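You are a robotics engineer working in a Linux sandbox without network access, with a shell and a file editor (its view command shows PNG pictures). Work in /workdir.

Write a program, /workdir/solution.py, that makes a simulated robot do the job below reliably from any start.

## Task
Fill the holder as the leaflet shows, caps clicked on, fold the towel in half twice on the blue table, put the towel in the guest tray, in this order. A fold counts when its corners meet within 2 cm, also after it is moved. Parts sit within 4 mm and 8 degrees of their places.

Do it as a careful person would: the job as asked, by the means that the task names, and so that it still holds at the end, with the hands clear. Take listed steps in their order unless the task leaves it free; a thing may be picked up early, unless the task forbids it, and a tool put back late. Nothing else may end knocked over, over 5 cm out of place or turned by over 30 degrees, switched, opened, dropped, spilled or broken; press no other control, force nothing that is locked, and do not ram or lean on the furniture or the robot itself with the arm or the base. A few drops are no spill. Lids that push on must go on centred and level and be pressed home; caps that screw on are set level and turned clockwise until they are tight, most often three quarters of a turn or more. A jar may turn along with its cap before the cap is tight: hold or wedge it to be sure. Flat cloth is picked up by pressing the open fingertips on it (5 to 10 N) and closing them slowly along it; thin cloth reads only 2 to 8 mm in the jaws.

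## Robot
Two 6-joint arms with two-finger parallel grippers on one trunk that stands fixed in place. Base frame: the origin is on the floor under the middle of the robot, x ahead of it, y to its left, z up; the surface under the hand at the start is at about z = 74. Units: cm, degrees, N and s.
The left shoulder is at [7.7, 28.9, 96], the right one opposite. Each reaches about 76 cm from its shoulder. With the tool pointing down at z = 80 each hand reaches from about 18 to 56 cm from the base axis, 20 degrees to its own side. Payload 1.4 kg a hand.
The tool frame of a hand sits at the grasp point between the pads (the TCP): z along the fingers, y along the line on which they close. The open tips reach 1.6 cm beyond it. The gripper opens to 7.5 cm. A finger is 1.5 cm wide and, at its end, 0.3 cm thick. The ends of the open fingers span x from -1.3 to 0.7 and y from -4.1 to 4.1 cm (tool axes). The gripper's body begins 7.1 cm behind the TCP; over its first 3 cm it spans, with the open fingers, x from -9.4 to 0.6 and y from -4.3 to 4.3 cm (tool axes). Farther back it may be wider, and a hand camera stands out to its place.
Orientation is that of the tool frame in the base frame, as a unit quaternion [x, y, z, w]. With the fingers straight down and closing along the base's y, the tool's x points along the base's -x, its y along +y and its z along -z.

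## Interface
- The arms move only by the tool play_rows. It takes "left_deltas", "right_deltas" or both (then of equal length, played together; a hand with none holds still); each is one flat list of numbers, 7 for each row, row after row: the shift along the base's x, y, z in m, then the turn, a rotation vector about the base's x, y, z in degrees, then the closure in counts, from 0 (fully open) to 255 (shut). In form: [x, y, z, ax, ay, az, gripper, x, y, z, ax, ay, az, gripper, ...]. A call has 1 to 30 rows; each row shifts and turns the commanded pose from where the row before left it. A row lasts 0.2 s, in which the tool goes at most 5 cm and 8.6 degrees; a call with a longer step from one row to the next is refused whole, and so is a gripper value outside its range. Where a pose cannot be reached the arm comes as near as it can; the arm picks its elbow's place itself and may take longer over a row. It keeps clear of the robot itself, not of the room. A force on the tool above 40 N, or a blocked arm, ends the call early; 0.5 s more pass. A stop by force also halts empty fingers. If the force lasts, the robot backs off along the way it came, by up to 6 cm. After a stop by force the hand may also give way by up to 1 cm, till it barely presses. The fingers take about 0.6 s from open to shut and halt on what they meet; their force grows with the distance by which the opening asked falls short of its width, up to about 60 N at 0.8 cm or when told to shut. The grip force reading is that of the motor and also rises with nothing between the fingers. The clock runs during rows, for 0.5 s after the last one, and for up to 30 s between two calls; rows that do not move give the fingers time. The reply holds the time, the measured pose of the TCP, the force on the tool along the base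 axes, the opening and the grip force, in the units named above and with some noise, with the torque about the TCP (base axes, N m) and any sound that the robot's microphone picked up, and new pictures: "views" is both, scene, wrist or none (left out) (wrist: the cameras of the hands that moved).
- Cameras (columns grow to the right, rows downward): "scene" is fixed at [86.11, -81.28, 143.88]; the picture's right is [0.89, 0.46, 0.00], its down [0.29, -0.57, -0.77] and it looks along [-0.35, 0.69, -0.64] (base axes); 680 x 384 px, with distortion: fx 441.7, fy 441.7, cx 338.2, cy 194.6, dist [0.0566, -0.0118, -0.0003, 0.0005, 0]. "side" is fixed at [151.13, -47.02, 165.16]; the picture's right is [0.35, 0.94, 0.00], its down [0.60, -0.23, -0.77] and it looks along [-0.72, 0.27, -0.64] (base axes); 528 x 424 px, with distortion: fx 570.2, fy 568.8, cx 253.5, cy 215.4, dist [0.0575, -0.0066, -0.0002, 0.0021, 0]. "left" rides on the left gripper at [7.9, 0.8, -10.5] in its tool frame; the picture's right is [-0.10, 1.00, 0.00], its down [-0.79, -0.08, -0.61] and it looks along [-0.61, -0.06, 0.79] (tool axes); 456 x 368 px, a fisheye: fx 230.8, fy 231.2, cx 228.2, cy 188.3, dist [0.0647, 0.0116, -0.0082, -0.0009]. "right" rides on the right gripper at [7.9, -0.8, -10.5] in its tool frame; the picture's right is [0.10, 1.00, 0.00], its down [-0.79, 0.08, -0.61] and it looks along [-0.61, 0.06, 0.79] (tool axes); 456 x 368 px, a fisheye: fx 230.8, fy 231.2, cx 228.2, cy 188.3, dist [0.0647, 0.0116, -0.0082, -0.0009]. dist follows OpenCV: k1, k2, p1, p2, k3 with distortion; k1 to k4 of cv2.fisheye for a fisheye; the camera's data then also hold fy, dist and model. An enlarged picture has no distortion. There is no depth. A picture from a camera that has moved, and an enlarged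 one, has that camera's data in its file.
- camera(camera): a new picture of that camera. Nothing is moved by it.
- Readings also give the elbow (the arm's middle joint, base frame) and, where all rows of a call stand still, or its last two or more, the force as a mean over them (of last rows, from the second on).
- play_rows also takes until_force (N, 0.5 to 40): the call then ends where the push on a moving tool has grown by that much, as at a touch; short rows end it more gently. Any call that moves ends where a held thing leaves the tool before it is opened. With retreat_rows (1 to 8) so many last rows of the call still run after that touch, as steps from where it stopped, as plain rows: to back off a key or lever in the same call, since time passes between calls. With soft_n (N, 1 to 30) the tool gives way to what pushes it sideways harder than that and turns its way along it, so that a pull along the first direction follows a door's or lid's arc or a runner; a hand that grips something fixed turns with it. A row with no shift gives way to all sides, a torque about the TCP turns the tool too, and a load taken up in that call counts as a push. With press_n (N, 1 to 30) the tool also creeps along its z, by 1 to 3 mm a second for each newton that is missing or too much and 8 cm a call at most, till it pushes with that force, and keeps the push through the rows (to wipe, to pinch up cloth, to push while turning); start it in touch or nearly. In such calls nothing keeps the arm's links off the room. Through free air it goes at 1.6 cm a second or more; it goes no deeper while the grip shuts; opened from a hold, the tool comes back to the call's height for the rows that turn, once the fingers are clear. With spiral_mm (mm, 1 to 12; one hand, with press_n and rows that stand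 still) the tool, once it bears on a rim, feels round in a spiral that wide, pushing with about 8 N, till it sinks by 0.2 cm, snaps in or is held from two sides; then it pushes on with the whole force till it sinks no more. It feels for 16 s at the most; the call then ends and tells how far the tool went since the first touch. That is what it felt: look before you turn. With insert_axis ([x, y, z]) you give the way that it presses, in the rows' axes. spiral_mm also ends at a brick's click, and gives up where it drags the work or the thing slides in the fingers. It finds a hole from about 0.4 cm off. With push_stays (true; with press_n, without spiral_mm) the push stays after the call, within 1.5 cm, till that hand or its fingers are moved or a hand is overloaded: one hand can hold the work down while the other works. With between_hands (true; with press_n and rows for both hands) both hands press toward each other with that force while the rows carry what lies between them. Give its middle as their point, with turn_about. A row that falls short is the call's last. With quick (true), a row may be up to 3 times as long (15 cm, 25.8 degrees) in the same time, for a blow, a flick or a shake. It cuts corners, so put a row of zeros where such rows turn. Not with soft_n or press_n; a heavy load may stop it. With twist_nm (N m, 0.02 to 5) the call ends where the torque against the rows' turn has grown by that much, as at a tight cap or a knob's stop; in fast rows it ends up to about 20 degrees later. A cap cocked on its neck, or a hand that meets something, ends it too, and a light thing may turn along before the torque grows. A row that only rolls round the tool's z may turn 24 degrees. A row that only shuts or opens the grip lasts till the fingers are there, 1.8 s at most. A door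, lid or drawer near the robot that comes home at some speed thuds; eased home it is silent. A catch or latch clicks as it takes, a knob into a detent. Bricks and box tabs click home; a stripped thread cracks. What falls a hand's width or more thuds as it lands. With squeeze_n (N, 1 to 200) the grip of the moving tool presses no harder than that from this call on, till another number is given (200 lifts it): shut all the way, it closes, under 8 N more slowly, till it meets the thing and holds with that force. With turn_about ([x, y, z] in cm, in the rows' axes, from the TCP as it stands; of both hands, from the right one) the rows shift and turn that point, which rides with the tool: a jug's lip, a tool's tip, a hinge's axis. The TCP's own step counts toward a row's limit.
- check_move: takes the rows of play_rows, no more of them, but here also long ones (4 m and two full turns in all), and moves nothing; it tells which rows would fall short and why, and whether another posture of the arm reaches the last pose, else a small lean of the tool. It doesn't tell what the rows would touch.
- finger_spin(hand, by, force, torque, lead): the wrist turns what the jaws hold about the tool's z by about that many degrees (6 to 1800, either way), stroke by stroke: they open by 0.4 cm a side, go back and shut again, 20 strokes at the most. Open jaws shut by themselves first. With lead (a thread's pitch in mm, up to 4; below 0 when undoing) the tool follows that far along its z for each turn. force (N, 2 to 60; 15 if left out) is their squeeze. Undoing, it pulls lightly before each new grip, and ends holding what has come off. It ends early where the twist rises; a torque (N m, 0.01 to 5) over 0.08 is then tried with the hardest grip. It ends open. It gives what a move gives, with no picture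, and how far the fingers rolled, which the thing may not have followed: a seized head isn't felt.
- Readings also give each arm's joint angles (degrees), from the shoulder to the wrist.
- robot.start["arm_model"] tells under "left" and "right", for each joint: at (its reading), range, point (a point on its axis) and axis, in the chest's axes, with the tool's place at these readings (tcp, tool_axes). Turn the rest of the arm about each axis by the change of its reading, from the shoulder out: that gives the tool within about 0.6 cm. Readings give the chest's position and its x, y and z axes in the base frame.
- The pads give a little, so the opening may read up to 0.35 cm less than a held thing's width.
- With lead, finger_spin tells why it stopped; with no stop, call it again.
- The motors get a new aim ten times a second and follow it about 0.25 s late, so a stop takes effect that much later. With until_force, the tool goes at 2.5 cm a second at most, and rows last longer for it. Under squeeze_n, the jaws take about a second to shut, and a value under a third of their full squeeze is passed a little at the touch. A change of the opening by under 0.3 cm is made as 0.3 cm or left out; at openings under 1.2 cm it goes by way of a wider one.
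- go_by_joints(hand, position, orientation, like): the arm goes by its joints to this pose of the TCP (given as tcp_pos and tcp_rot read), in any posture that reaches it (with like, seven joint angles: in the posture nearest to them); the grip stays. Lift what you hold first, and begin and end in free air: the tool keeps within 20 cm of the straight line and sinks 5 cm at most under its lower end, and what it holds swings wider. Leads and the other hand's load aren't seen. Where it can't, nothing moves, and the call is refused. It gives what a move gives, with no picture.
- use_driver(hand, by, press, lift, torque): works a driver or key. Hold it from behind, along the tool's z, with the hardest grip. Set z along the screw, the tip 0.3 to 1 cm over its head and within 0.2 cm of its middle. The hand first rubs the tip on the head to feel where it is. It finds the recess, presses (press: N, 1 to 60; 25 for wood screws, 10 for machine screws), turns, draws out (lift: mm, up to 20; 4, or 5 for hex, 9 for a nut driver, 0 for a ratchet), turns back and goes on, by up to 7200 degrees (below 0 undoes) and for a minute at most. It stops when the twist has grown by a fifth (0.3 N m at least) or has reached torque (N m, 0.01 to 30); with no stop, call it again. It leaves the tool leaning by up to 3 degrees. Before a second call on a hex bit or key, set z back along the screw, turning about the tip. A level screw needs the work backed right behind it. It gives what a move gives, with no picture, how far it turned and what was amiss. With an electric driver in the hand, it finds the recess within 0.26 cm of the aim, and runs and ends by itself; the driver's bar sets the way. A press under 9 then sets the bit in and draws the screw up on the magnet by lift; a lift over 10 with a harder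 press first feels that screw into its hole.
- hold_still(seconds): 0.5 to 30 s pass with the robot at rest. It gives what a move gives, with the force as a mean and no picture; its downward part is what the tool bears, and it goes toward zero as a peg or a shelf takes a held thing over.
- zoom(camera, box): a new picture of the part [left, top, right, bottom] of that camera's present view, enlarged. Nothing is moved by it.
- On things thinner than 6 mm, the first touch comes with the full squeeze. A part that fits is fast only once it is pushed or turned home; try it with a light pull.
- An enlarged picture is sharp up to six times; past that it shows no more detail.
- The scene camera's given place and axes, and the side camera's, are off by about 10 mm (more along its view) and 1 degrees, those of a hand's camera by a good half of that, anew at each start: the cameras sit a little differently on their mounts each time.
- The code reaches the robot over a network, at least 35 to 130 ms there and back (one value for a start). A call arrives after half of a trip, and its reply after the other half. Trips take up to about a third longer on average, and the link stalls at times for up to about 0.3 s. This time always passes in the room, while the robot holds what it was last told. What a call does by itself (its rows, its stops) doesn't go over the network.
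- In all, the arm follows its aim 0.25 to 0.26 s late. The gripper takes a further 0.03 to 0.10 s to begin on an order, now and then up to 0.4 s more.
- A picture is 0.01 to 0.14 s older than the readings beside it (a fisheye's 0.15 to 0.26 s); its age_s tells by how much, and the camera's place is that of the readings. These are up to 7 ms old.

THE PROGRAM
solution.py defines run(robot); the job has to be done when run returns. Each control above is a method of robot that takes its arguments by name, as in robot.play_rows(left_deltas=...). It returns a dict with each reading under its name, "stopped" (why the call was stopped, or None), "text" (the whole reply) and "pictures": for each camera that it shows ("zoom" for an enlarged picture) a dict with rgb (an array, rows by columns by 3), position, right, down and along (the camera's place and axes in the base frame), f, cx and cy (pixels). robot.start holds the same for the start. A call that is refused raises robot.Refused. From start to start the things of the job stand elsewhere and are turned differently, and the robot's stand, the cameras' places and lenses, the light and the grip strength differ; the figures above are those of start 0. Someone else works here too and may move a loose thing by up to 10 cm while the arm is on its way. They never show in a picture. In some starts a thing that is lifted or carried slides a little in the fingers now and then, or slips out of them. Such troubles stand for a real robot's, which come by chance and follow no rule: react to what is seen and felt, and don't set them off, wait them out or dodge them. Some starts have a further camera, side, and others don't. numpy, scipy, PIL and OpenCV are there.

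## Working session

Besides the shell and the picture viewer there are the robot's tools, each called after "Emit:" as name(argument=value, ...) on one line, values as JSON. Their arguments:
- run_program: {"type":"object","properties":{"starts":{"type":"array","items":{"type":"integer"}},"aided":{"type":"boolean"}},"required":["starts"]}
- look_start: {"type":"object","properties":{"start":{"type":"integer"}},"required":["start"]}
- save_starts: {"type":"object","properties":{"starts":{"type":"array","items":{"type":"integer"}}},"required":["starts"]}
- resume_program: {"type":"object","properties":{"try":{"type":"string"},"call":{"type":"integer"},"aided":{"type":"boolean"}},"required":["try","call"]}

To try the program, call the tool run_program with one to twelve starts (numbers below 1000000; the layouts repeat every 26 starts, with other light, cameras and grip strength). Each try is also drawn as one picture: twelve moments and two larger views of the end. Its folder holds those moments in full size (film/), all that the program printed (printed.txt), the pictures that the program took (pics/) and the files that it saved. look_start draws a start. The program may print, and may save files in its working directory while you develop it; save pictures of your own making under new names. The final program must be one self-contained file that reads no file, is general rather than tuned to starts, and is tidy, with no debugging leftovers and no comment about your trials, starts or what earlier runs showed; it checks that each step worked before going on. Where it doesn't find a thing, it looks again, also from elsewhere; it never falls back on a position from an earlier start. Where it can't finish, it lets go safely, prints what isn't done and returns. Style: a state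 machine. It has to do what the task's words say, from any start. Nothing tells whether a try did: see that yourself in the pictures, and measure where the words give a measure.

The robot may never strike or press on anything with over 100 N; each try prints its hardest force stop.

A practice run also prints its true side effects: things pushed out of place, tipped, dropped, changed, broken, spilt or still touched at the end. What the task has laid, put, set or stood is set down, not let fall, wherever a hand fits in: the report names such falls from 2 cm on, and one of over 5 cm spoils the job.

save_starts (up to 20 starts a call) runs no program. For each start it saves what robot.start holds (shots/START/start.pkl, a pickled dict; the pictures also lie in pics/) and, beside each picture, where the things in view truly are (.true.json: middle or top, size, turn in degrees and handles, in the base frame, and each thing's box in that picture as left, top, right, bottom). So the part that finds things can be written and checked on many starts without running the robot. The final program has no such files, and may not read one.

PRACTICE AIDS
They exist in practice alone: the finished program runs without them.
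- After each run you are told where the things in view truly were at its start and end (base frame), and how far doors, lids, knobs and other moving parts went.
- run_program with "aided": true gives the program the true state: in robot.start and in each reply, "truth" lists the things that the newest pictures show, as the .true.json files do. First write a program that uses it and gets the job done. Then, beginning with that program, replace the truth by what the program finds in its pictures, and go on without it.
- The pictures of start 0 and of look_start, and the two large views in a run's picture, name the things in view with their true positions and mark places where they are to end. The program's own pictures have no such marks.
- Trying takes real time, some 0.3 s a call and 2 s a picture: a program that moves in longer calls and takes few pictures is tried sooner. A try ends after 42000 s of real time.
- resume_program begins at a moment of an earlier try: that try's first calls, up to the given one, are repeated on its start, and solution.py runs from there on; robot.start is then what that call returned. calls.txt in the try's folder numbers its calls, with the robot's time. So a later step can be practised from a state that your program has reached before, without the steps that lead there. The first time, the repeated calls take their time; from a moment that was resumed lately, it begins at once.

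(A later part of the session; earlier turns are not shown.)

```bash
cd /workdir && cat src/d_scene.py
```

```text
# ---------------------------------------------------------------------------------------------
# The scene: what stands where
# ---------------------------------------------------------------------------------------------

HOLDER_HALF = np.array([14.3, 3.0])
HOLDER_TOP = TABLE_Z + 2.4
SEAT_Z = TABLE_Z + 0.8
HOLES = np.outer(np.arange(-2, 3) * 5.6, [1, 0, 0])
PALE = {WHITE: 1.0, OTHER: 1.0}
PLATE = np.r_[grid([-13.8, -8.4, -2.8, 2.8, 8.4, 13.8], [-2.4, -1.2, 0, 1.2, 2.4])]
HOLDER_PLAN = [((HOLES[k] + CIRCLE[::3] * 1.9)[:, :2], {**dict.fromkeys(RING_COLOURS[k], 0.05), k: 0.12})
               for k in BOTTLES]
HOLDER_PLAN += [(PLATE, {WHITE: 0.25, OTHER: 0.25, TABLE: -0.15}),
                (np.r_[grid(np.arange(-12, 13, 3), [-5.5, 5.5]), grid([-16.5, 16.5], [-2, 0, 2])],
                 {TABLE: 0.15, YELLOW: 0.1, WHITE: -0.1})]

TRAY_HALF = np.array([10.0, 13.5])
TRAY_TOP = TABLE_Z + 2.8
TRAY_RIM = np.r_[grid([-1, 1], np.linspace(-0.8, 0.8, 7)), grid(np.linspace(-0.8, 0.8, 7), [-1, 1])]
WOOD = {BROWN: 0.5, ORANGE: 0.4, OTHER: 0.15, TABLE: -0.2}
TRAY_PLAN = [(np.r_[TRAY_RIM * (TRAY_HALF - 0.6), TRAY_RIM * (TRAY_HALF - 5)], WOOD),
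             (TRAY_RIM * (TRAY_HALF + 0.6), {colour: -worth for colour, worth in WOOD.items()})]
# The leaflet leans back from its foot, which lies along its own x.
LEAFLET_PLAN = [(grid(np.linspace(-19, 19, 14), [1, 2]), {WHITE: 0.3, OTHER: 0.2, TABLE: -0.3}),
                (grid([-19.8, 19.8], [0.6, 1.2]), {WHITE: 0.2, OTHER: 0.15, TABLE: -0.2}),
                (grid(np.linspace(-19, 19, 14), [-0.8]), {TABLE: 0.3}),
                (grid([-22.2, 22.2], [0.6, 1.2]), {TABLE: 0.2})]
# The table lies on the +y side of its near edge.
EDGE_PLAN = [(grid(np.linspace(-30, 30, 21), [0.7, 2]), {TABLE: 0.5}),
             (grid(np.linspace(-30, 30, 21), [-0.7, -2]), {TABLE: -0.5, WHITE: 0.5, OTHER: 0.5})]


def box_gap(pose, low, high, points):
    """Signed distance of points from a box given in the axes of a pose."""
    local = carry(inverse(pose), points)
    beyond = np.maximum(np.subtract(low, local), np.subtract(local, high))
    return norm(np.maximum(beyond, 0)) + np.minimum(beyond.max(-1), 0)


def post_gap(centre, radius, top, points):
    aside, above = norm(points[..., :2] - centre[:2]) - radius, points[..., 2] - top
    return np.hypot(np.maximum(aside, 0), np.maximum(above, 0)) + np.minimum(np.maximum(aside, above), 0)


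def leaflet_gap(pose, points, half_width=21.0):
    before_face = carry(inverse(pose), points) @ [0, -0.9, 0.43]
    return np.maximum(box_gap(pose, (-half_width, 0, -5), (half_width, 19.5, 26.5), points), before_face)


def body_gap(points):
    """Distance of points from the robot's beam, its mast and the feet of its arms."""
    gap = box_gap(np.eye(4), (-9, -43.3, 78), (16.3, 43.3, 86.2), points)
    for centre, radius, top in (((0, 0), 4.5, 200), ((6.5, 30), 5.4, 103), ((6.5, -30), 5.4, 103)):
        gap = np.minimum(gap, post_gap(np.array(centre), radius, top, points))
    return gap


class Thing:
    """A bottle or a cap that rests on the table or, once seated, stands in the holder."""

    def __init__(self, kind, mark, support, attitude):
        self.kind, self.mark, self.support, self.attitude = kind, mark, support, attitude
        self.seated = self.capped = False
        self.failures = self.checks = self.votes = 0

    @property
    def known(self):
        """Whether it has been seen well enough to be gripped; a fallen cap or shaker must have shown an end."""
        return self.support > 1.2 and (self.votes > 0 or self.attitude != 90 or self.kind not in (CAP, PURPLE))

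    @property
    def z(self):
        return SEAT_Z if self.seated else TABLE_Z

    @property
    def local(self):
        """Its pose in the axes of its landmark."""
        return resting(self.kind, UP * self.z, 0, self.attitude)

    @property
    def offset(self):
        """The point of its landmark by which it is followed."""
        return carry(self.local, 6.2 * UP if self.seated else middle_of(self.kind))

    @property
    def size(self):
        """Radius and height of a post that encloses it."""
        if self.attitude == 90:
            return (1.5, 2.5) if self.kind == CAP else (3.8, 3.2)
        return (1.25, 1.7) if self.kind == CAP else (1.6, 8.0 if self.capped else 7.2)

    @property
    def shape(self):
        if not self.seated:
            return shape_of(self.kind)
        body = (((1.6, 3.8),) + (SHAKER if self.kind == PURPLE else BODY)[2:], (self.kind,), 4.0)
        top = (tuple((r, z + 6.2) for r, z in LID) if self.capped else NECK, (WHITE,), -1)
        return [body] if self.kind == PURPLE else [body, top]


class Scene:
    """Keeps track of the holder, the bottles and the caps in every picture that is taken."""

    def __init__(self):
        self.calibration = Calibration()
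        self.things = []
        self.holder_mark = None
        self.holder_support = 0.0
        self.blues = {}
        self.table = self.leaflet = self.tray = None
        self.heap = np.zeros((0, 3))
        self.cells = grid(np.arange(0, 85, 2.5), np.arange(-55, 85, 2.5), [TABLE_Z])
        self.searched = np.zeros(len(self.cells), bool)
        self.last_known = {}

    @property
    def holder(self):
        return self.calibration.landmark(self.holder_mark)

    def hole(self, kind):
        return at_height(carry(self.holder, HOLES[kind]), SEAT_Z)

    def foot(self, thing):
        return at_height(self.calibration.values[thing.mark], thing.z)

    def heading(self, thing):
        return self.calibration.values[thing.mark][2]

    def pose(self, thing):
        return self.calibration.landmark(thing.mark, 0) @ thing.local

    def loose(self, kind):
        """The things of a kind that rest on the table and have been seen well, best first."""
        things = [thing for thing in self.things if thing.kind == kind and not thing.seated and thing.known]
        return sorted(things, key=lambda thing: -thing.support)[:4 if kind == CAP else 1]

    def seated(self, kind):
        return next((thing for thing in self.things if thing.kind == kind and thing.seated), None)

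    def add(self, kind, foot, support, sigma=30.0, heading=0.0, attitude=0):
        if attitude == -90:
            heading, attitude = heading + 180, 90
        self.things.append(Thing(kind, self.calibration.add_landmark(*foot[:2], heading, sigma, 10), support, attitude))
        return self.things[-1]

    def renew(self, thing, foot, sigma):
        thing.mark = self.calibration.add_landmark(*foot[:2], self.heading(thing), sigma, 10)

    def reverse(self, thing):
        """The thing's ends have been mistaken for each other."""
        if thing.attitude == 90:
            thing.mark = self.calibration.add_landmark(*self.foot(thing)[:2], self.heading(thing) + 180, 0.3, 8)
        else:
            thing.attitude = 180 - thing.attitude
        thing.votes = 1

    def renew_holder(self, plan=None, sigma=0.25):
        """From now on the holder, with all that is in it, may stand a little (or quite) elsewhere."""
        old = self.holder
        plan = self.calibration.values[self.holder_mark] if plan is None else plan
        self.holder_mark = self.calibration.add_landmark(*plan, sigma, 4 * sigma)
        for thing in self.things:
            if thing.seated:
                self.renew(thing, carry(self.holder @ inverse(old), self.foot(thing)), sigma)

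    def fixture_gap(self, points):
        """Distance from the holder, the tray and the leaflet; an unseen leaflet is taken to be wide and near."""
        if self.holder_mark is None:
            return np.full(np.shape(points)[:-1], 99.0)
        gap = box_gap(self.holder, np.r_[-HOLDER_HALF, -5], np.r_[HOLDER_HALF, 2.4], points)
        if self.tray is not None:
            gap = np.minimum(gap, box_gap(self.tray, np.r_[-TRAY_HALF, -5], np.r_[TRAY_HALF, 2.8], points))
        if self.leaflet is not None:
            gap = np.minimum(gap, leaflet_gap(self.leaflet, points))
        return gap

    def gap(self, points, skip=()):
        """Distance of points from everything on the table but the towel."""
        gap = self.fixture_gap(points)
        if self.leaflet is None and self.holder_mark is not None:
            gap = np.minimum(gap, leaflet_gap(self.holder @ shift([0, 4, 0]), points, 36.0))
        for thing in self.things:
            if thing not in skip and thing.support > 0.45:
                radius, height = thing.size
                gap = np.minimum(gap, post_gap(self.foot(thing), radius, thing.z + height, points))
        return gap

    def heap_gap(self, points):
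        """Distance of points from the crumpled towel."""
        if not len(self.heap):
            return np.full(np.shape(points)[:-1], 99.0)
        return cKDTree(self.heap).query(points, distance_upper_bound=8)[0].clip(0, 8) - 0.8

    def inset(self, points):
        """How far points lie in from the table's near edge."""
        return carry(inverse(self.table), points)[..., 1]

    def find_fixtures(self, views):
        """Finds the table's near edge, the leaflet, the tray and the crumpled towel in these pictures."""
        for view in views:
            self.calibration.aim(view)
        holder, yaw = self.holder, self.calibration.values[self.holder_mark][2]
        plan, score = match_plan(views, TABLE_Z, EDGE_PLAN, carry(holder, [0, -32, 0]), 10, yaw + np.arange(-30, 31, 1.5))
        if score > 0.6:
            self.table = flat_pose(*plan)
        plan, score = match_plan(views, TABLE_Z, LEAFLET_PLAN, carry(holder, [0, 12, 0]), 20, yaw + np.arange(-20, 21, 2))
        if score > 0.55:
            self.leaflet = flat_pose(*plan)
        self.find_tray(views, carry(holder, [25, -10, 0]), 30)
        cells = carry(holder, grid(np.arange(-40, 40, 1.5), np.arange(-36, 12, 1.5), np.arange(0.5, 9, 1.5)))
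        labels = np.array([view.label_at(cells) for view in views])
        seen, yellow = (labels < DARK).sum(0), (labels == YELLOW).sum(0)
        self.heap = cells[(yellow >= np.maximum(2, 0.6 * seen)) & ((labels == TABLE).sum(0) <= 0.08 * seen)]

    def find_tray(self, views, around, reach):
        plan, _ = match_plan(views, TRAY_TOP, TRAY_PLAN, around, reach, np.arange(-90, 90, 5), 0.8)
        plan, score = match_plan(views, TRAY_TOP, TRAY_PLAN, plan, 2, plan[2] + np.arange(-5, 6), 0.3)
        if score > 0.3:
            self.tray = flat_pose(*plan)
        return score > 0.3

    def view(self, camera, picture, angles=None):
        view = View(picture, self.blues.get(camera))
        self.blues.setdefault(camera, view.blue)
        self.calibration.add_shot(camera, view, angles)
        return view

    def observe(self, view, covers=()):
        """Takes in a picture. The covers are outlines of what the hands hold."""
        sightings = [sighting for kind in BOTTLES + (CAP,) for sighting in detect(view, kind, kind in self.last_known)
                     if not any(inside(hull, sighting.pixel[None], 2)[0] for hull in covers)]
        self.lock_on(view, sightings)
        seen = self.track(view, covers)
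        if self.holder_mark is None or self.holder_gone(view):
            self.search_holder(view)
        for thing in seen:
            if thing.votes < 0 and not thing.seated:
                self.reverse(thing)
        self.forget_missing(view, seen)
        self.add_new(view, sightings)
        if view.camera in HANDS:
            near = norm(self.cells - view.eye) < 42
            self.searched |= near & (view.label_at(self.cells) == TABLE) & (view.label_at(self.cells + UP) == TABLE)
        return seen

    def lose(self, thing, point):
        """A thing is no longer where it was; the table round that place has to be searched anew."""
        if thing in self.things:
            self.things.remove(thing)
        self.last_known[thing.kind] = at_height(point, TABLE_Z)
        self.searched &= norm(self.cells - self.last_known[thing.kind]) > 22

    def place_to_search(self, kind):
        """A doubtful sighting of a missing thing, else the nearest part of the table not yet seen bare."""
        for thing in self.things:
            if thing.kind == kind and not thing.seated and not thing.known and thing.checks < 1 + 2 * thing.support:
                thing.checks += 1
                return self.foot(thing) + middle_of(kind)
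        usual = carry(self.holder, [-18, -16, 0])
        cells = self.cells + UP
        free = ~self.searched & (self.inset(cells) > 1) & (self.gap(cells) > 1) & (self.heap_gap(cells) > 0.5)
        free &= (carry(inverse(self.holder), cells)[:, 1] < 25) & (body_gap(cells + 7 * UP) > -4)
        if not free.any():
            return None
        crowd = np.array([len(near) for near in cKDTree(cells[free]).query_ball_point(cells[free], 6)])
        best = cells[free][np.argmin(norm(cells[free] - self.last_known.get(kind, usual)) - 0.5 * crowd)]
        self.searched |= norm(cells - best) < 4
        return best

    def sigma(self, view, mark, offset):
        return np.sqrt(np.trace(self.calibration.doubt(view, mark, offset)))

    def candidates(self, view, sighting):
        """The known things that a sighting could be."""
        ray, matches = view.ray(sighting.pixel), []
        for thing in self.things:
            if thing.kind == sighting.kind and thing.attitude % 180 == sighting.attitude:
                line = carry(self.pose(thing), middle_of(thing.kind)) - view.eye
                miss = line - ray * norm(line)
                doubt = self.calibration.doubt(view, thing.mark, thing.offset) + 0.3 ** 2 * np.eye(3)
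                if miss @ np.linalg.solve(doubt, miss) < 14:
                    matches.append(thing)
        return matches

    def lock_on(self, view, sightings):
        """While the camera's pose is in doubt, bottles, holder and caps settle it roughly in turn."""
        calibration, count = self.calibration, len(self.calibration.bearings)
        for kinds in (BOTTLES, (), (CAP,)):
            before = len(calibration.bearings)
            for sighting in sightings:
                matches = self.candidates(view, sighting) if sighting.kind in kinds else []
                for thing in matches if len(matches) == 1 else []:
                    if not thing.seated and self.sigma(view, thing.mark, thing.offset) > 0.25:
                        spread = 3 * sighting.quality * np.eye(2)
                        calibration.add_bearing(view, thing.mark, thing.offset, sighting.point(view), spread)
            if not kinds and self.holder_mark is not None:
                self.lock_on_holder(view)
            if len(calibration.bearings) > before:
                calibration.solve(4)
                calibration.aim(view)
        del calibration.bearings[count:]

    def lock_on_holder(self, view):
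        sigma = self.sigma(view, self.holder_mark, UP * HOLDER_TOP)
        if sigma > 0.25:
            x, y, yaw = self.calibration.values[self.holder_mark]
            plan, score = match_plan([view], HOLDER_TOP, HOLDER_PLAN, (x, y), min(2 + 4 * sigma, 12),
                                     yaw + np.arange(-8, 9, 2), 0.35)
            if score > 0.55:
                for hole in HOLES[::4]:
                    self.calibration.add_bearing(view, self.holder_mark, hole + UP * HOLDER_TOP,
                                                 carry(flat_pose(*plan, HOLDER_TOP), hole), np.eye(2))

    def fit_things(self, view, covers):
        hulls = {thing: hulls_of(view, thing.shape, self.pose(thing))
                 for thing in self.things if thing.support > 1.2}
        fits = []
        for thing in self.things:
            foot = self.foot(thing)
            if view.label_at(at_height(foot, thing.offset[2])) == UNSEEN or norm(foot - view.eye) < 5:
                continue
            nearer = [hull for other in hulls if norm(self.foot(other) - view.eye) < norm(foot - view.eye)
                      for hull in hulls[other]]
            pose, quality, spread = spot(view, thing.shape, self.pose(thing), 0.6, nearer + list(covers))
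            firmness = np.linalg.eigvalsh(spread)[0]
            if firmness > 2.5 and quality > (0.3 if thing.seated else 0.36 if firmness > 5.5 else 0.6):
                thing.votes = min(thing.votes + end_vote(view, thing.kind, pose), 2)
                for along in (-2, 2) if thing.attitude == 90 else (0,):
                    offset = thing.offset + (along, 0, 0)
                    fits.append((thing, offset, carry(pose @ inverse(thing.local), offset), spread))
        if self.holder_mark is not None:
            covers = list(covers) + [hull for parts in hulls.values() for hull in parts]
            for kind in BOTTLES:
                centre = at_height(self.hole(kind), HOLDER_TOP)
                if view.scale(centre) * unit(view.eye - centre)[2] > 2.2:
                    pose, quality, spread = spot(view, [(RING, RING_COLOURS[kind], -1)], shift(centre), 0.6, covers)
                    if quality > 0.65 and np.linalg.eigvalsh(spread)[0] > 3:
                        fits.append((None, HOLES[kind] + UP * HOLDER_TOP, place(pose), spread))
        return fits

    def track(self, view, covers):
        """Fits each known outline where it is expected. What has shifted gets a new landmark."""
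        calibration, count = self.calibration, len(self.calibration.bearings)
        fits = [(thing, offset, view.project(point), spread)
                for thing, offset, point, spread in self.fit_things(view, covers)]
        for second_go in (False, True):
            del calibration.bearings[count:]
            for thing, offset, pixel, spread in fits:
                mark = thing.mark if thing else self.holder_mark
                point = view.eye + view.ray(pixel) * norm(carry(calibration.landmark(mark, 0), offset) - view.eye)
                calibration.add_bearing(view, mark, offset, point, spread)
            calibration.solve()
            calibration.aim(view)
            if second_go or not self.renew_shifted(view, fits):
                break
        seen = list(dict.fromkeys(fit[0] for fit in fits if fit[0]))
        for thing in seen:
            thing.support += 0.8
        self.holder_support += sum(fit[0] is None for fit in fits)
        return seen

    def renew_shifted(self, view, fits):
        rings_off, renewed = [], False
        for thing, offset, pixel, spread in fits:
            point = carry(self.calibration.landmark(thing.mark if thing else self.holder_mark, 0), offset)
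            off = norm(view.project(point) - pixel) > 1.5 + 0.22 * view.scale(point)
            if thing is None:
                rings_off.append(off)
            elif thing.seated and norm(self.foot(thing) - self.hole(thing.kind)) > 0.7:
                self.renew(thing, self.hole(thing.kind), 0.2)
                renewed = True
            elif off and np.linalg.eigvalsh(spread)[0] > 8:
                self.renew(thing, self.foot(thing), 0.25 if thing.seated else 1.0)
                renewed = True
        if sum(rings_off) > max(1, len(rings_off) / 2):
            self.renew_holder(sigma=1.0)
            renewed = True
        return renewed

    def share(self, view, thing, colours):
        """How much of a thing's core shows these colours."""
        core = solid(shape_of(thing.kind)[0][0]) * 0.6 + middle_of(thing.kind) * 0.4
        return np.isin(view.label_at(carry(self.pose(thing), core)), colours).mean()

    def shows(self, view, thing):
        return thing in view.seen or self.share(view, thing, shape_of(thing.kind)[0][1]) > 0.9

    def forget_missing(self, view, seen):
        for thing in list(self.things):
            if thing not in seen and not thing.seated:
                bare = self.share(view, thing, TABLE) > 0.6 and self.sigma(view, thing.mark, thing.offset) < 1.0
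                if bare and thing.support > 1.2:
                    self.lose(thing, self.foot(thing))
                elif bare or (thing.support < 1.2 and self.fixture_gap(self.foot(thing) + UP) < 0):
                    self.things.remove(thing)

    def add_new(self, view, sightings):
        for sighting in sightings:
            kind, point = sighting.kind, sighting.point(view)
            rivals = [thing for thing in self.things if kind in (CAP, thing.kind)
                      and (thing.support > 1.2 or thing.kind != kind or thing.attitude == sighting.attitude)]
            hulls = [hull for thing in rivals for hull in hulls_of(view, thing.shape, self.pose(thing))]
            if self.holder_mark is not None:
                corners = grid(*np.outer(HOLDER_HALF, [-1, 1]), [0, 2.4])
                hulls.append(view.hull(carry(self.holder, corners)))
            if self.candidates(view, sighting) or any(inside(hull, sighting.pixel[None])[0] for hull in hulls):
                continue
            if self.leaflet is not None and leaflet_gap(self.leaflet, np.linspace(point, view.eye, 40)).min() < 0:
                continue
            thing = self.add(kind, point, sighting.quality, 30.0, sighting.heading, sighting.attitude)
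            self.calibration.add_bearing(view, thing.mark, thing.offset, point, sighting.spread * sighting.quality)
        self.calibration.solve(1)

    def holder_gone(self, view):
        labels = view.label(view.project(carry(self.holder, np.c_[PLATE * (1, 0.6), np.full(len(PLATE), 2.4)])))
        return np.sum(labels == TABLE) > 6 and self.sigma(view, self.holder_mark, UP * HOLDER_TOP) < 0.7

    def search_holder(self, view):
        if self.holder_mark is None or self.holder_support < 4:
            plan, _ = match_plan([view], HOLDER_TOP, HOLDER_PLAN, (52, 5), 36, np.arange(-180, 180, 4), 0.5)
        else:
            x, y, yaw = self.calibration.values[self.holder_mark]
            plan, _ = match_plan([view], HOLDER_TOP, HOLDER_PLAN, (x, y), 14, yaw + np.arange(-48, 49, 4), 0.5)
        plan, score = match_plan([view], HOLDER_TOP, HOLDER_PLAN, plan, 1.5, plan[2] + np.arange(-3, 3.5, 1), 0.2)
        if score < 0.6:
            return
        if self.holder_mark is None:
            self.holder_mark = self.calibration.add_landmark(*plan)
        else:
            self.renew_holder(plan, 1.0)
        for hole in HOLES[::4]:
            self.calibration.add_bearing(view, self.holder_mark, hole + UP * HOLDER_TOP,
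                                         carry(flat_pose(*plan, HOLDER_TOP), hole), 0.5 * np.eye(2))
        self.calibration.solve()
```

```bash
cd /workdir && cat src/h_job.py dev.py xh.py x1.py build.py lg
```

```text
# ---------------------------------------------------------------------------------------------
# The state machine
# ---------------------------------------------------------------------------------------------

class Job:
    def __init__(self, robot):
        self.link, self.scene = Link(robot), Scene()
        self.arms = self.left, self.right = [Arm(hand, self.link, self.scene) for hand in HANDS]
        self.left.other, self.right.other = self.right, self.left
        self.way = self.missing = None
        self.troubles, self.searches = [], 0

    def survey(self):
        scene, pictures = self.scene, self.link.readings['pictures']
        views = []
        for camera in ('side', 'scene'):
            if camera in pictures:
                views.append(scene.view(camera, pictures[camera]))
                scene.observe(views[-1])
        views += [arm.take_in(pictures[arm.hand]) for arm in self.arms]
        scene.find_fixtures(views)
        for arm in (self.right, self.left):
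            arm.other.park()
            feet = np.array([scene.foot(thing) for thing in scene.things if thing.support > 0.45])
            holder = place(scene.holder)
            targets = [feet.mean(0), holder, (feet.mean(0) + holder) / 2] * 2
            if arm is self.right:
                targets = [holder, carry(scene.holder, [20, -12, 0]), (feet.mean(0) + holder) / 2] * 2
            views += [view for view in (look_at(arm, target) for target in targets) if view]
        scene.find_fixtures(views)
        return 'choose'

    def target(self, kind):
        """Where a thing of this kind goes next, and the bottle that a cap would go on."""
        if kind != CAP:
            return self.scene.hole(kind), None
        bottle = next(bottle for bottle in map(self.scene.seated, BOTTLES[3::-1]) if not bottle.capped)
        return self.scene.foot(bottle) + CAP_SEAT * UP, bottle

    def choose(self):
        """Bottles first, then caps; the far end of the holder before the near one."""
        scene = self.scene
        wanted = [kind for kind in BOTTLES[::-1] if not scene.seated(kind)]
        if not wanted and all(scene.seated(kind).capped for kind in BOTTLES[:4]):
            return None
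        self.missing = next((kind for kind in wanted or [CAP] if not scene.loose(kind)), None)
        if self.missing is not None:
            return 'search'
        ways = [plan_carry(self.arms, thing, *self.target(kind)) for kind in wanted or [CAP] for thing in scene.loose(kind)]
        ways = [way for way in ways if way]
        if not ways:
            raise Trouble('there is no way to grip the things that are left')
        self.way = min(ways, key=lambda way: way.cost - 3 * way.thing.kind + 4 * way.thing.failures)
        return 'pick'

    def search(self):
        self.searches += 1
        target = self.scene.place_to_search(self.missing)
        if target is None or self.searches > 40:
            return None
        for arm in sorted(self.arms, key=lambda arm: abs(norm(target[:2] - arm.linkage.base[:2]) - 25)):
            if len(viewpoints(arm, target)[0]):
                arm.other.park()
                arm.rise()
                if look_at(arm, target, novelty=0.3):
                    break
        return 'choose'

    def pick(self):
        self.way.thing.failures += 1
        pick_up(self.way)
        return 'put'

    def put(self):
        if not self.way.final:
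            set_down(self.way)
        elif self.way.thing.kind == CAP:
            press_cap(self.way, self.target(CAP)[1])
        else:
            seat_bottle(self.way)
        return 'choose'

    def recover(self):
        """After trouble: find out what the hands still hold, get clear of the work and look."""
        for arm in self.arms:
            if arm.load and arm.gap < width_of(arm.load.kind) - 0.9:
                self.scene.lose(arm.load, load_foot(arm))
                arm.load = None
            if arm.load and self.way.snapped:
                self.target(CAP)[1].capped = True
                let_go(arm)
            arm.rise()
            if arm.load:
                return 'replan'
        return 'choose'

    def replan(self):
        """The hand still holds its load: it tries once more, then sets the thing down to grip it anew."""
        way, arm = self.way, self.way.arm
        check_load(arm)
        target, bottle = self.target(arm.load.kind)
        held = {(arm, way.slant): (0, way.pick)}
        again = cheapest_carry(way.thing, held, target, grasp_options([arm], arm.load.kind, target, 1.0, [bottle]), True)
        if again is None or way.setbacks:
            again = relay([arm], way.thing, held) or relay([arm], way.thing, held, None, 90) or again
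        if again is None:
            raise Trouble(f'there is no place for the {NAMES[arm.load.kind]}')
        self.way, again.setbacks = again, way.setbacks + 1
        return 'put'

    STATES = ('survey', 'choose', 'search', 'pick', 'put', 'recover', 'replan')

    def work(self, state):
        while state:
            try:
                state = getattr(self, state)()
            except Trouble as trouble:
                self.troubles.append(str(trouble))
                state = 'recover' if len(self.troubles) < 9 else None
        print(self.troubles, [NAMES[t.kind] + '+' * t.capped for t in self.scene.things if t.seated])


def run(robot):
    Job(robot).work('survey')
# ---- development instrumentation only ----
import pickle as _pk, time as _tm, sys as _sys, os as _os, traceback as _tb, types as _ty, glob as _gl
np.set_printoptions(precision=2,suppress=True,linewidth=200,legacy='1.25')
_LOG=open('log.txt','w'); _T0=_tm.time(); _TR={'all':[],'n0':0}; _CALLS=[]
def L(*a):
    print(*a,file=_LOG); _LOG.flush()
def ncall(): return _TR['n0']+len(_CALLS)
_call=Link.call
def _logged(self,control,**k):
    r=_call(self,control,**k); _CALLS.append((control,k,{a:({c:{x:y for x,y in d.items() if x!='rgb'} for c,d in b.items()} if a=='pictures' else b) for a,b in r.items()}))
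    if r.get('truth'): _TR['all']=r['truth']
    n=ncall(); fn=[f.name for f in _tb.extract_stack()[-7:-1] if f.name not in('play','run','_logged','<module>','g','<genexpr>','<listcomp>','work','w_')][-3:]
    if control=='play_rows':
        o={a:b for a,b in k.items() if 'deltas' not in a}; hs=[h for h in HANDS if h+'_deltas' in k]
        extra=[l[:90] for l in r['text'].split('\n') if any(w in l for w in('heard','short'))]
        L(n,'t%.0f'%r['time_s'],'>'.join(fn),len(k[hs[0]+'_deltas'])//7,o or '',*['%s %s F%s gap %s/%s'%(h[0],np.array(r[h+'_tcp_pos']),np.array(r[h+'_wrist_force']),r[h+'_finger_gap'],r[h+'_finger_force']) for h in hs],(r['stopped'] or '')[:75],*extra)
    else: L(n,control,*k.values(),'>'.join(fn))
    for c,p in (r.get('pictures') or {}).items():
        if p.get('rgb') is not None:
            _os.makedirs('my',exist_ok=True); cv2.imwrite('my/%03d_%s.png'%(n,c),p['rgb'][...,::-1])
    return r
Link.call=_logged
def truth(name): return [t for t in _TR['all'] if name in t['name']]
def near(p,d=3.5): return [(t['name'][-12:],t['centre'],t['tilt']) for t in _TR['all'] if 'centre' in t and norm(np.array(t['centre'])-p)<d and 'tilt' in t]
def after(owner,name,note):
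    f=getattr(owner,name) if owner else globals()[name]
    def w_(*a,**k):
        r=f(*a,**k); L('     ',name,*note(r,*a)); return r
    if owner: setattr(owner,name,w_)
    else: globals()[name]=w_
after(Arm,'approach',lambda r,arm,goal,*a:(difference(goal,arm.pose),))
after(None,'check_load',lambda q,arm:(place(arm.grasp),'foot',place(arm.pose@arm.grasp),near(place(arm.pose))))
def _snap(job,state):
    _sys.modules[__name__]=m=_ty.ModuleType(__name__); m.__dict__.update(globals())
    rb,job.link.robot=job.link.robot,None; pics=job.link.readings.pop('pictures',None)
    _os.makedirs('snap',exist_ok=True)
    try: _pk.dump((job,state,ncall()),open('snap/%03d.pkl'%ncall(),'wb'))
    except Exception as e: L('snap failed',repr(e))
    job.link.robot=rb
    if pics is not None: job.link.readings['pictures']=pics
class _Un(_pk.Unpickler):
    def find_class(self,m,n): return globals()[n] if n in globals() and 'numpy' not in m and m!='builtins' else super().find_class(m,n)
def resumed(robot):
    p=[l for l in open('/workdir/resume.txt').read().split() if l.split('/')[0].split('_')[1]==_os.getcwd().split('/')[-1].split('_')[1]][-1]
    job,state,n=_Un(open('/workdir/runs/'+p,'rb')).load(); _TR['n0']=n
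    job.link.robot=robot; job.link.readings.update(robot.start); _TR['all']=robot.start.get('truth') or []
    for k,v in vars(Job(robot,)).items() if False else (): job.__dict__.setdefault(k,v)
    return job,state
def _note(job,name,r):
    w=getattr(job,'way',None)
    if name.startswith('choose') and r=='pick': L('   way',NAMES[w.thing.kind],w.arm.hand,'slant',w.slant,w.pick,w.put,'cost %.1f'%w.cost,'final',w.final,'at',job.scene.foot(w.thing),'to',w.target)
    if name in('survey','search'): L('   things',[(t.kind,job.scene.foot(t)[:2].round(1).tolist(),round(t.support,1)) for t in job.scene.things])
def _wrap(name):
    f=getattr(Job,name)
    def g(self):
        L('==',name,'call',ncall(),'real %.0f'%(_tm.time()-_T0)); _snap(self,name)
        try: r=f(self)
        except Trouble as e: L('   TROUBLE',e); raise
        _note(self,name,r); return r
    setattr(Job,name,g)
for _n in getattr(Job,'STATES',('survey','choose_bottle','choose_cap','pick','put')): _wrap(_n)
def main(robot):
    job,state=resumed(robot) if robot.start.get('time_s',1)>0 else (Job(robot),'survey')
    job.work(state)
def run(robot):
    _pk.dump(dict(robot.start),open('start.pkl','wb'))
    try: main(robot)
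    except Exception: L(_tb.format_exc()); print(_tb.format_exc().splitlines()[-1])
    finally: _pk.dump(_CALLS,open('calls.pkl','wb'))
for _k,_v in dict(votes=0,checks=0).items(): setattr(Thing,_k,_v)
# experiment helpers
def TC(): return np.array(truth('towel')[0]['own_corners'])
def tell(tag):
    t=truth('towel')[0]; c=TC(); L('  #',tag,c.tolist(),'open',t['lies_open'],'top',t['top_z'],'d',[round(norm(c[i]-c[j]),1) for i,j in((0,1),(1,2),(2,3),(3,0),(0,2),(1,3))])
_N=[0]
def shot(job,tag,c=None,r=28,cams=('side',)):
    for cam in cams:
        if cam not in job.scene.calibration.shots: cam='scene'
        p=_FIX.setdefault(cam,None) or job.link.call('camera',camera=cam)['pictures'][cam]; _FIX[cam]=p
        v=View(p); cc=np.array(truth('towel')[0]['centre']) if c is None else np.array(c,float); px=v.project(cc); s=r*v.scale(cc)
        box=np.clip(np.r_[px-s,px+s],0,np.r_[v.size,v.size]); z=job.link.call('zoom',camera=cam,box=[int(b) for b in box])['pictures']['zoom']
        im=z['rgb'].copy(); vz=View(z)
        for j,uv in enumerate(vz.project(TC())): cv2.putText(im,str(j),tuple(int(x) for x in uv+[-4,4]),0,.5,(255,0,0),2)
        cv2.imwrite('o%02d_%s_%s.png'%(_N[0],tag,cam[:2]),im[...,::-1])
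    _N[0]+=1; tell(tag)
_FIX={}
def dump(o,f):
    _sys.modules[__name__]=m=_ty.ModuleType(__name__); m.__dict__.update(globals()); _pk.dump(o,open(f,'wb'))
def mark(job,name):
    L('==',name,'call',ncall(),'real %.0f'%(_tm.time()-_T0)); _snap(job,name)
def route(arm,pts,heading=None,tilt=15,leeway=60):
    pts=np.array(pts,float); h=arm.heading_to(pts) if heading is None else heading
    st,c=postures(arm,pts,h,tilt,leeway); L('    path',arm.hand,np.c_[pts,st,c].round(1).tolist())
    return np.c_[pts,st]
def survey_towel(job,tag,arms=None):
    c=at_height(truth('towel')[0]['centre'],TABLE_Z); views=[]
    for arm in arms or job.arms:
        arm.other.park(); arm.rise()
        v=look_at(arm,c,(30,35),0.0,2.0)
        if v: views.append(v)
    f=Footprint(job.scene,views,c); dump((job.scene,views,TC()),'fp_%s.pkl'%tag); tell(tag+' area %.0f'%f.area)
    cv2.imwrite('m_%s.png'%tag,(f.mask*255).astype(np.uint8)[::-1,::-1])
    return f
def lin(a,b,n=4): return np.linspace(np.array(a,float),np.array(b,float),n+1)[1:]
def hang_lay(job,arm,start,end):
    p=nip_of(arm.pose); top=at_height(start,TABLE_Z+45)
    glide({arm:route(arm,np.r_[lin(p,at_height(p,TABLE_Z+45),5),lin(at_height(p,TABLE_Z+45),top,2)])},4)
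    shot(job,'hang',top-20*UP)
    glide({arm:route(arm,lin(top,at_height(end,TABLE_Z+1.5),6))},3)
    arm.grip(3); arm.rise(); shot(job,'laid')
def inward(f,tip,d=2.8):
    tip=at_height(tip,CLOTH_Z); return tip+d*unit(f.points[norm(f.points-tip)<5].mean(0)-tip)
def both(job,centres,yaw,span,heading,tilt=15,speed=3,**k):
    centres=np.array(centres,float); h=np.multiply.outer(np.broadcast_to(span,len(centres))/2,level(yaw+90))
    glide({a:route(a,centres+s*h,heading,tilt) for a,s in zip(job.arms,(1,-1))},speed,**k)
def span(job): return norm(nip_of(job.left.pose)-nip_of(job.right.pose))
def opn(job,o=3,rows=2,arms=None):
    job.link.play({a:np.c_[np.zeros((rows,6)),np.linspace(a.closure,255*(1-o/7.5),rows+1)[1:]] for a in arms or job.arms})
def variant():
    v=open('/workdir/variants.txt').read().split('\n'); open('/workdir/variants.txt','w').write('\n'.join(v[1:])); L('variant',v[0]); return eval(v[0])
def lead(arm,poses,speed=3):
    keys=np.concatenate([[arm.command],arm.linkage.tool(arm.aim_for(np.array(poses)))])
    rows=np.concatenate([arm.rows(between(a,b,np.linspace(0,1,1+max(1,int(np.ceil(arm.row_count(np.array([a,b]),speed)/1.32)))))) for a,b in zip(keys[:-1],keys[1:])])
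    arm.play(rows)
def leaned(p,h,t,lean): return shift(p)@turn(2,h)@turn(0,lean)@nip_pose(np.zeros(3),0,t)
def scoop(arm,edge,way,lean,op,depth,press=0.15):
    """edge: point on the cloth's edge; way: azimuth of the slide; lower fingertip runs on the table"""
    best=None
    for s in (1,-1):
        R=tool_pose(np.zeros(3),way,lean,90*s); low=np.array([0,-np.sign(R[2,1])*(op/2+0.3),1.6])
        P=lambda p,R=R,low=low:shift(p)@R@shift(-low)
        sl=arm.reach(P(at_height(edge,74)))[1]
        if best is None or sl>best[0]: best=(sl,P,low,R)
    sl,P,low,R=best; L('slack',sl); d=level(way); e=at_height(edge,74)
    arm.travel(arm.lifted(P(e-2*d),op),op); arm.approach(P(e-2*d+1.0*UP)); arm.look()
    arm.line(P(e-1.5*d-press*UP),0.5); arm.line(P(e+depth*d-press*UP),0.6); arm.look()
    return P(e+depth*d),low
def zoomin(job,arm,c,r):
    v=arm.look(); px=v.project(c); s=r*v.scale(c); box=np.clip(np.r_[px-s,px+s],0,np.r_[v.size,v.size])
    job.link.call('zoom',camera=arm.hand,box=[int(b) for b in box])
def slide(arm,p,d,stance,press=2):
    pose=nip_pose(at_height(p,74.8),*stance)
    arm.travel(arm.lifted(pose,0),0); arm.approach(raised(pose,1.5)); arm.line(raised(pose,0.0),0.7)
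    P=dict(press_n=press,insert_axis=[0,0,-1]); a=nip_of(arm.pose)
    arm.grip(0,2,**P); n=int(norm(d)/0.3)+1
    arm.play(np.c_[np.tile(np.r_[d[:2]/n/100,0,0,0,0],(n,1)),np.full(n,255)],**P); L('slid',nip_of(arm.pose)-a,d); arm.rise()
def sweep(paths,speed=3.0,**options):
    count=len(next(iter(paths.values()))); ways={}
    for arm,poses in paths.items():
        ways[arm]=np.concatenate([[arm.command],arm.linkage.tool(arm.aim_for(np.array(poses)))])@shift(NIP)
        L('    slack',arm.hand,arm.reach(np.array(poses))[1].round(0))
    steps=np.array([difference(k[:-1],k[1:]) for k in ways.values()])
    time=np.r_[0,np.cumsum(np.maximum(norm(steps[...,:3])/speed,norm(steps[...,3:])/7).max(0)+1e-6)]
    moments=np.interp(eased(int(np.ceil(1.32*time[-1])))*time[-1],time,np.arange(count+1)); legs=np.minimum(moments.astype(int),count-1)
    rows={arm:arm.rows(np.array([between(k[l],k[l+1],[m-l])[0] for l,m in zip(legs,moments)])@shift(-NIP)) for arm,k in ways.items()}
    return next(iter(paths)).link.play(rows,**options)
def jaw(p,way,lean,roll,op):
    """pose with the inner face of the lower fingertip at p (op=0: the nip)"""
    R=tool_pose(np.zeros(3),way,lean,roll); return shift(p)@R@shift(-np.array([0,-np.sign(R[2,1])*op/2,1.6]))
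def slip_in(job,arm,edge,way,lean,roll,op,depth,press=0.15):
    d=level(way); e=at_height(edge,74.3-press); P=lambda p,o=op:jaw(p,way,lean,roll,o)
    arm.travel(arm.lifted(P(e-2*d),op),op); arm.approach(P(e-2*d+1.0*UP)); arm.look()
    arm.line(P(e-1.5*d),0.5); arm.line(P(e+depth*d),0.6); arm.look(); tell('in')
    n=5; poses=np.array([P(e+depth*d+0.35*UP*k/n,op*(1-k/n)) for k in range(1,n+1)])
    rows=arm.rows(np.concatenate([[arm.command],arm.linkage.tool(arm.aim_for(poses))])); rows[:,6]=np.linspace(arm.closure,255,n+1)[1:]
    arm.link.play({arm:rows},squeeze_n=200); arm.link.play({arm:np.c_[np.zeros((2,6)),[255,255]]}); arm.look(); tell('shut')
def slip_out(job,arm,way,lean,roll,op,back):
    p=nip_of(arm.pose); d=level(way)
    arm.line(jaw(p,way,lean,roll,op),0.3,opening=op); tell('open')
    arm.line(jaw(p-back*d+0.3*UP,way,lean,roll,op),0.8); tell('out'); arm.rise()
def flip_poses(p,q,way,lean,lean2,roll,n,apex,count=12):
    R0=tool_pose(np.zeros(3),way,lean,roll); s=np.sign(np.cross(n,UP)@(q-p))
    R1=tool_pose(np.zeros(3),2*azimuth(n)-way,lean2,-roll)
    rest=difference(np.eye(4),inverse(twist(np.r_[0,0,0,180*s*n])@R0)@R1); out=[]
    for t in np.arange(1,count+1)/count:
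        x=p+(q-p)*(1-np.cos(np.pi*t))/2+apex*np.sin(np.pi*t)*UP
        out.append(shift(x)@twist(np.r_[0,0,0,180*s*t*n])@R0@twist(rest*t)@shift(-NIP*(0,1,1)))
    return out
def tell4(tag,way):
    c=TC(); d=level(way); w=level(way+90); m=c.mean(0)
    L('  ##',tag,'along',((c-m)@d).round(1),'across',((c-m)@w).round(1),'z',c[:,2],'spread %.1f'%max(norm((a-b)[:2]) for a in c for b in c))
def lay_poses(goal,way,roll,length,lean,drag=5):
    """hand ends at goal, pointing along way; cloth trails beyond it"""
    d=np.array([-2,0,1,2.5,5,9,13,16,length-1.5]); back=np.maximum(d,0); back=back+drag*(1-np.exp(-back/2.5)); back=back[-1]-back
    return [jaw(at_height(goal,goal[2]+(d[-1]-x))+b*level(way),way,25+(lean-25)*np.clip(x/16,0,1),roll,0) for x,b in zip(d,back)]
def bear(arm,pose,point,F):
    a=arm.aim_for(pose); return arm.linkage.tool(a+F*arm.linkage.strain(a,carry(arm.linkage.tool(a)@inverse(pose),point),-UP))
def go(arm,reads,speed,closure=None,**k):
    keys=[arm.command]+list(reads)
    P=np.concatenate([[keys[0]]]+[between(a,b,np.linspace(0,1,1+max(1,int(np.ceil(arm.row_count(np.array([a,b]),speed)/1.32)))))[1:] for a,b in zip(keys[:-1],keys[1:])])
    rows=arm.rows(P)
    if closure is not None: rows[:,6]=np.linspace(arm.closure,255*(1-closure/7.5),len(rows)+1)[1:]
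    return arm.link.play({arm:rows},**k)
def zoomtip(job,arm,tag,r=6):
    v=View(job.link.call('camera',camera=arm.hand)['pictures'][arm.hand]) if arm.hand not in _FIX else _FIX[arm.hand]; _FIX[arm.hand]=v
    z=job.link.call('zoom',camera=arm.hand,box=[128,90,328,240])['pictures']['zoom']
    cv2.imwrite('z%02d_%s.png'%(_N[0],tag),z['rgb'][...,::-1]); _N[0]+=1
def main(robot):
    job,state=resumed(robot); sc=job.scene; Lf,Rt=job.arms
    Lf.park(); arm=Rt; op=4; roll=-90
    for lean,F,speed in variant():
        c=TC(); e=unit((c[3]-c[2])*(1,1,0)); n=np.cross(e,UP); h=azimuth(e); p=at_height(c[2]+4.5*n,74.3); P=lambda d,z=0,o=op:jaw(p+d*e+z*UP,h,lean,roll,o)
        L('TRIAL',lean,F,speed); 
        if arm.pose[2,3]>80: arm.travel(arm.lifted(P(-2),op),op)
        arm.line(P(-2,1.5),opening=op); arm.approach(P(-2,0.8)); go(arm,[bear(arm,P(-1.5),p,F)],0.5)
        L('  tip',carry(arm.pose,[0,-np.sign(arm.pose[2,1])*op/2,1.6])-p)
        go(arm,[bear(arm,P(3.5),p,F)],speed); L('  in',(TC()-c)[1:3].tolist(),carry(arm.pose,[0,-np.sign(arm.pose[2,1])*op/2,1.6])-p); zoomtip(job,arm,'in%d_%d_%g'%(lean,F,speed))
        go(arm,[bear(arm,P(3.5,0.1*k,op*(1-k/4)),p,F*(1-k/4)) for k in range(1,5)],1,0,squeeze_n=200); go(arm,[arm.command]*2,1)
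        arm.line(P(3.5,2.5,0)); L('  up',(TC()-c)[1:3].round(1).tolist(),arm.gap); zoomtip(job,arm,'up')
        arm.line(P(3,0.5,0)); arm.line(P(3,0.3,2.5),0.4,opening=2.5); arm.line(P(-2,0.4,2.5),1); L('  out',(TC()-c)[1:3].round(1).tolist())
import glob,sys
src=''.join(open(f).read() for f in sorted(glob.glob('/workdir/src/[a-z]_*.py')))
open('/workdir/core.py','w').write(src)
if len(sys.argv)>1:
    extra=''.join('\n'+open('/workdir/'+f).read() for f in sys.argv[1:] if f!='final')
    open('/workdir/solution.py','w').write(src.rstrip()+'\n'+extra)
#!/bin/bash
r=$(ls -d /workdir/runs/${1}_* | tail -1); [ -d /workdir/runs/$1 ] && r=/workdir/runs/$1
grep -v "approach\|park\|look\|path\|zoom\|travel\|camera\|rise\|^  File\|\^\^" $r/log.txt | sed "s/{'press_n': \([0-9]*\)[^}]*}/P\1/; s/_run_code>//; s/main>//" | cut -c1-${2:-200}
```

```bash
cd /workdir && cat resume.txt && ./lg 041 220 | head -30; ls runs/041_start29 | head -30; cat src/f_holder.py | sed -n 1,80p
```

```text
037_start29/snap/366.pkl
variant [(68,3,.6),(68,3,4),(55,3,.6),(75,3,.6),(68,7,.6),(45,3,.6)]
TRIAL 68 3 0.6
370 t612 line 5  r [ 41.2  -15.53  78.77] F[-0.3 -0.2  2.3] gap 3.99/0.0 
372 t614 go 5  r [ 41.34 -15.35  76.77] F[-1.6 -3.2  4.8] gap 3.99/0.1 
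  tip [-0.2  -1.94 -0.4 ]
373 t617 go 10  r [ 42.33 -10.4   76.84] F[ 0.3 -1.2  0.2] gap 3.99/0.0 
  in [[0.29999999999999716, 2.1999999999999993, 0.0], [0.8999999999999986, 2.0999999999999996, -0.10000000000000853]] [ 0.87  3.   -0.39]
376 t618 go 4 {'squeeze_n': 200} r [ 41.96 -10.57  75.8 ] F[-0.7 -0.4  0.3] gap 0.45/19.3 
377 t619 go 2  r [ 41.96 -10.57  75.81] F[0.  0.  0.1] gap 0.45/19.6 
378 t620 line 2  r [ 42.01 -10.66  77.58] F[-0.4  0.  -1. ] gap 0.45/19.5 
  up [[0.2, 2.7, 0.9], [0.9, 1.6, 0.8]] 0.45
380 t622 line 2  r [ 41.85 -11.16  75.9 ] F[-0.9  0.2  0.8] gap 0.45/18.9 
381 t623 line 4  r [ 41.86 -10.79  76.54] F[ 1.2  0.2 -1.5] gap 2.46/0.0 
382 t625 line 7  r [ 41.41 -15.7   76.74] F[ 0.3 -0.2  0.5] gap 2.46/0.1 
  out [[-0.3, 0.8, -0.9], [0.1, 1.5, -0.1]]
TRIAL 68 3 4
383 t626 line 2  r [ 41.58 -13.94  78.42] F[ 0.6 -0.5  0.6] gap 3.96/0.1 
385 t628 go 5  r [ 41.46 -13.86  76.76] F[-0.2 -5.3  5.3] gap 3.93/0.1 
  tip [-0.16 -1.95 -0.43]
386 t630 go 2  r [42.17 -9.13 76.82] F[-1.8 -3.5  3. ] gap 3.93/0.0 
  in [[1.0, 3.0, 0.0], [0.6000000000000014, 2.0999999999999996, 0.0]] [ 0.59  2.78 -0.43]
388 t631 go 4 {'squeeze_n': 200} r [41.91 -9.19 75.91] F[ 0.1 -0.9  0.4] gap 0.63/40.4 
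389 t632 go 2  r [41.91 -9.19 75.91] F[-0.3 -1.1  0.6] gap 0.63/40.7 
390 t633 line 2  r [41.75 -9.33 77.37] F[-0.3 -0.4  0. ] gap 0.63/40.7 
  up [[0.9, 3.7, 0.9], [0.1, 2.8, 0.8]] 0.63
392 t634 line 2  r [41.78 -9.64 75.86] F[-1.1  0.8  1.5] gap 0.63/40.0 
393 t635 line 4  r [41.66 -9.3  76.42] F[ 0.5 -0.4 -0.3] gap 2.52/0.0 
394 t637 line 7  r [ 41.03 -14.14  76.43] F[ 0.5 -0.5 -1.1] gap 2.52/0.0 
  out [[0.2, 1.8, 0.1], [-0.4, 2.5, 0.0]]
TRIAL 55 3 0.6
calls.pkl
calls.txt
film
film.png
log.txt
my
pics
printed.txt
solution.py
start.pkl
z00_in68_3_0.6.png
z01_up.png
z02_in68_3_4.png
z03_up.png
z04_in55_3_0.6.png
z05_up.png
z06_in75_3_0.6.png
z07_up.png
z08_in68_7_0.6.png
z09_up.png
z10_in45_3_0.6.png
z11_up.png
# ---------------------------------------------------------------------------------------------
# Looking round, and carrying bottles and caps
# ---------------------------------------------------------------------------------------------

# The fingers' slant against a thing's own axis, and their tilt in the room that the table allows.
SLANTS = (-135, -90, -46, -40, -32, -22, -12, 0, 10, 20, 30, 38, 45, 50, 52.5, 54.5, 60, 65, 90, 135)
TILT_RANGE = (-46, 65)
SWIVELS = np.arange(-105, 106, 15)
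CAMERA_ON_TOOL = np.array([7.9, 0, -10.5])
FREE_SIGHT = np.array([-0.26, 0, 0.965])
CAP_SEAT = 6.2
# Where the load is first set on a rim, along and across the hand's heading: a soft wrist slides it ahead.
STARTS = ((-0.22, 0, 0), (-0.22, 0.3, 0), (-0.22, -0.3, 0))


def in_sight(poses, target):
    """Whether the hand's camera sees the target past the robot's body."""
    return body_gap(np.linspace(place(poses @ shift(CAMERA_ON_TOOL)), target, 16, axis=-2)).min(-1) > 0.5


def viewpoints(arm, target, distances=(22, 28, 35)):
    """Free poses, with their joint angles, from which the hand's camera sees the target past the fingers."""
    swivel, tilt, roll, distance = grid([-70, -35, 0, 35, 70], [-30, -15, 0, 20, 40], [-45, 0, 45], distances).T
    poses = tool_pose(target, arm.heading_to(target) + swivel, tilt, roll)
    poses = poses @ shift(-CAMERA_ON_TOOL - np.outer(distance, FREE_SIGHT))
    angles, slack = arm.reach(poses)
    poses, angles = poses[slack > 4], angles[slack > 4]
    free = (arm.room(angles) > 1.5) & in_sight(poses, target)
    return poses[free], angles[free]


def look_at(arm, target, distances=(22, 28, 35), novelty=1.0, steep=0.0):
    """Looks at a point from a posture that is near at hand yet unlike the earlier ones."""
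    poses, angles = viewpoints(arm, target, distances)
    earlier = np.array([shot[1] for shot in arm.calibration.shots[arm.hand]])
    news = norm((angles[:, None] - earlier) * (1.5, 1.5, 1.5, 1, 1, 0.6)).min(1)
    slant = np.degrees(np.arccos(unit(place(poses @ shift(CAMERA_ON_TOOL)) - target)[:, 2]))
    for index in np.argsort(0.3 * norm(angles - arm.angles) - novelty * np.minimum(news, 70) + steep * slant)[:3]:
        try:
            arm.route(angles[index])
        except Trouble:
            continue
        arm.travel(poses[index], FULL_OPENING if arm.load is None else None)
        return arm.look()
    return None


def grasp_on(kind, slant):
    """The tool's pose in a thing's axes: a bottle is held by its far end, a cap with the very tips."""
    flip = 180.0 * (abs(slant) > 90)
    slant = wrap(slant - flip)
    sine, cosine = np.sin(np.radians(slant)), np.cos(np.radians(slant))
    if kind == CAP:
        height, back = 0.4 + 0.65 * abs(sine) + 1.6 * cosine, 0.9 * sine
    else:
        height, back = np.where(abs(slant) > 47, 4.9, 4.3), 0.55 * sine
    middle = middle_of(kind)
    return shift(middle) @ turn(1, flip) @ tool_pose(np.stack([-back, 0 * back, height], -1) - middle, 0, slant)


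def stances(arm, foot, attitude, heading=None):
    """Headings and attitudes under which a thing can be gripped; a thing yet to be laid points away."""
    around = arm.heading_to(foot) + SWIVELS
    if attitude != 90:
        return grid(np.r_[around, 0, 90 * arm.linkage.side], [attitude])
    if heading is None:
        return np.r_[grid(around[abs(SWIVELS) < 80], [90]), grid(around[abs(SWIVELS) > 100], [-90])]
    return np.array([[heading, 90], [heading + 180, -90]])


def grasp_options(arms, kind, foot, margin, skip, attitude=0, heading=None):
    """For each hand and slant, the cheapest stance in which the hand can come down on a thing here."""
    options = {}
    for arm in arms:
        choices = np.array([(slant, *stance) for slant in SLANTS for stance in stances(arm, foot, attitude, heading)
                            if TILT_RANGE[0] <= wrap(slant - stance[1]) <= TILT_RANGE[1]])
        slant, headings, attitudes = choices.T
        poses = resting(kind, foot, headings, attitudes) @ grasp_on(kind, slant)
        rise = CEILING + 1.5 - foot[2] if foot[2] < CEILING - 3 else 4.5
        angles, slack = arm.reach(raised(poses, np.linspace(0, 1, 5)[:, None] * rise))
```

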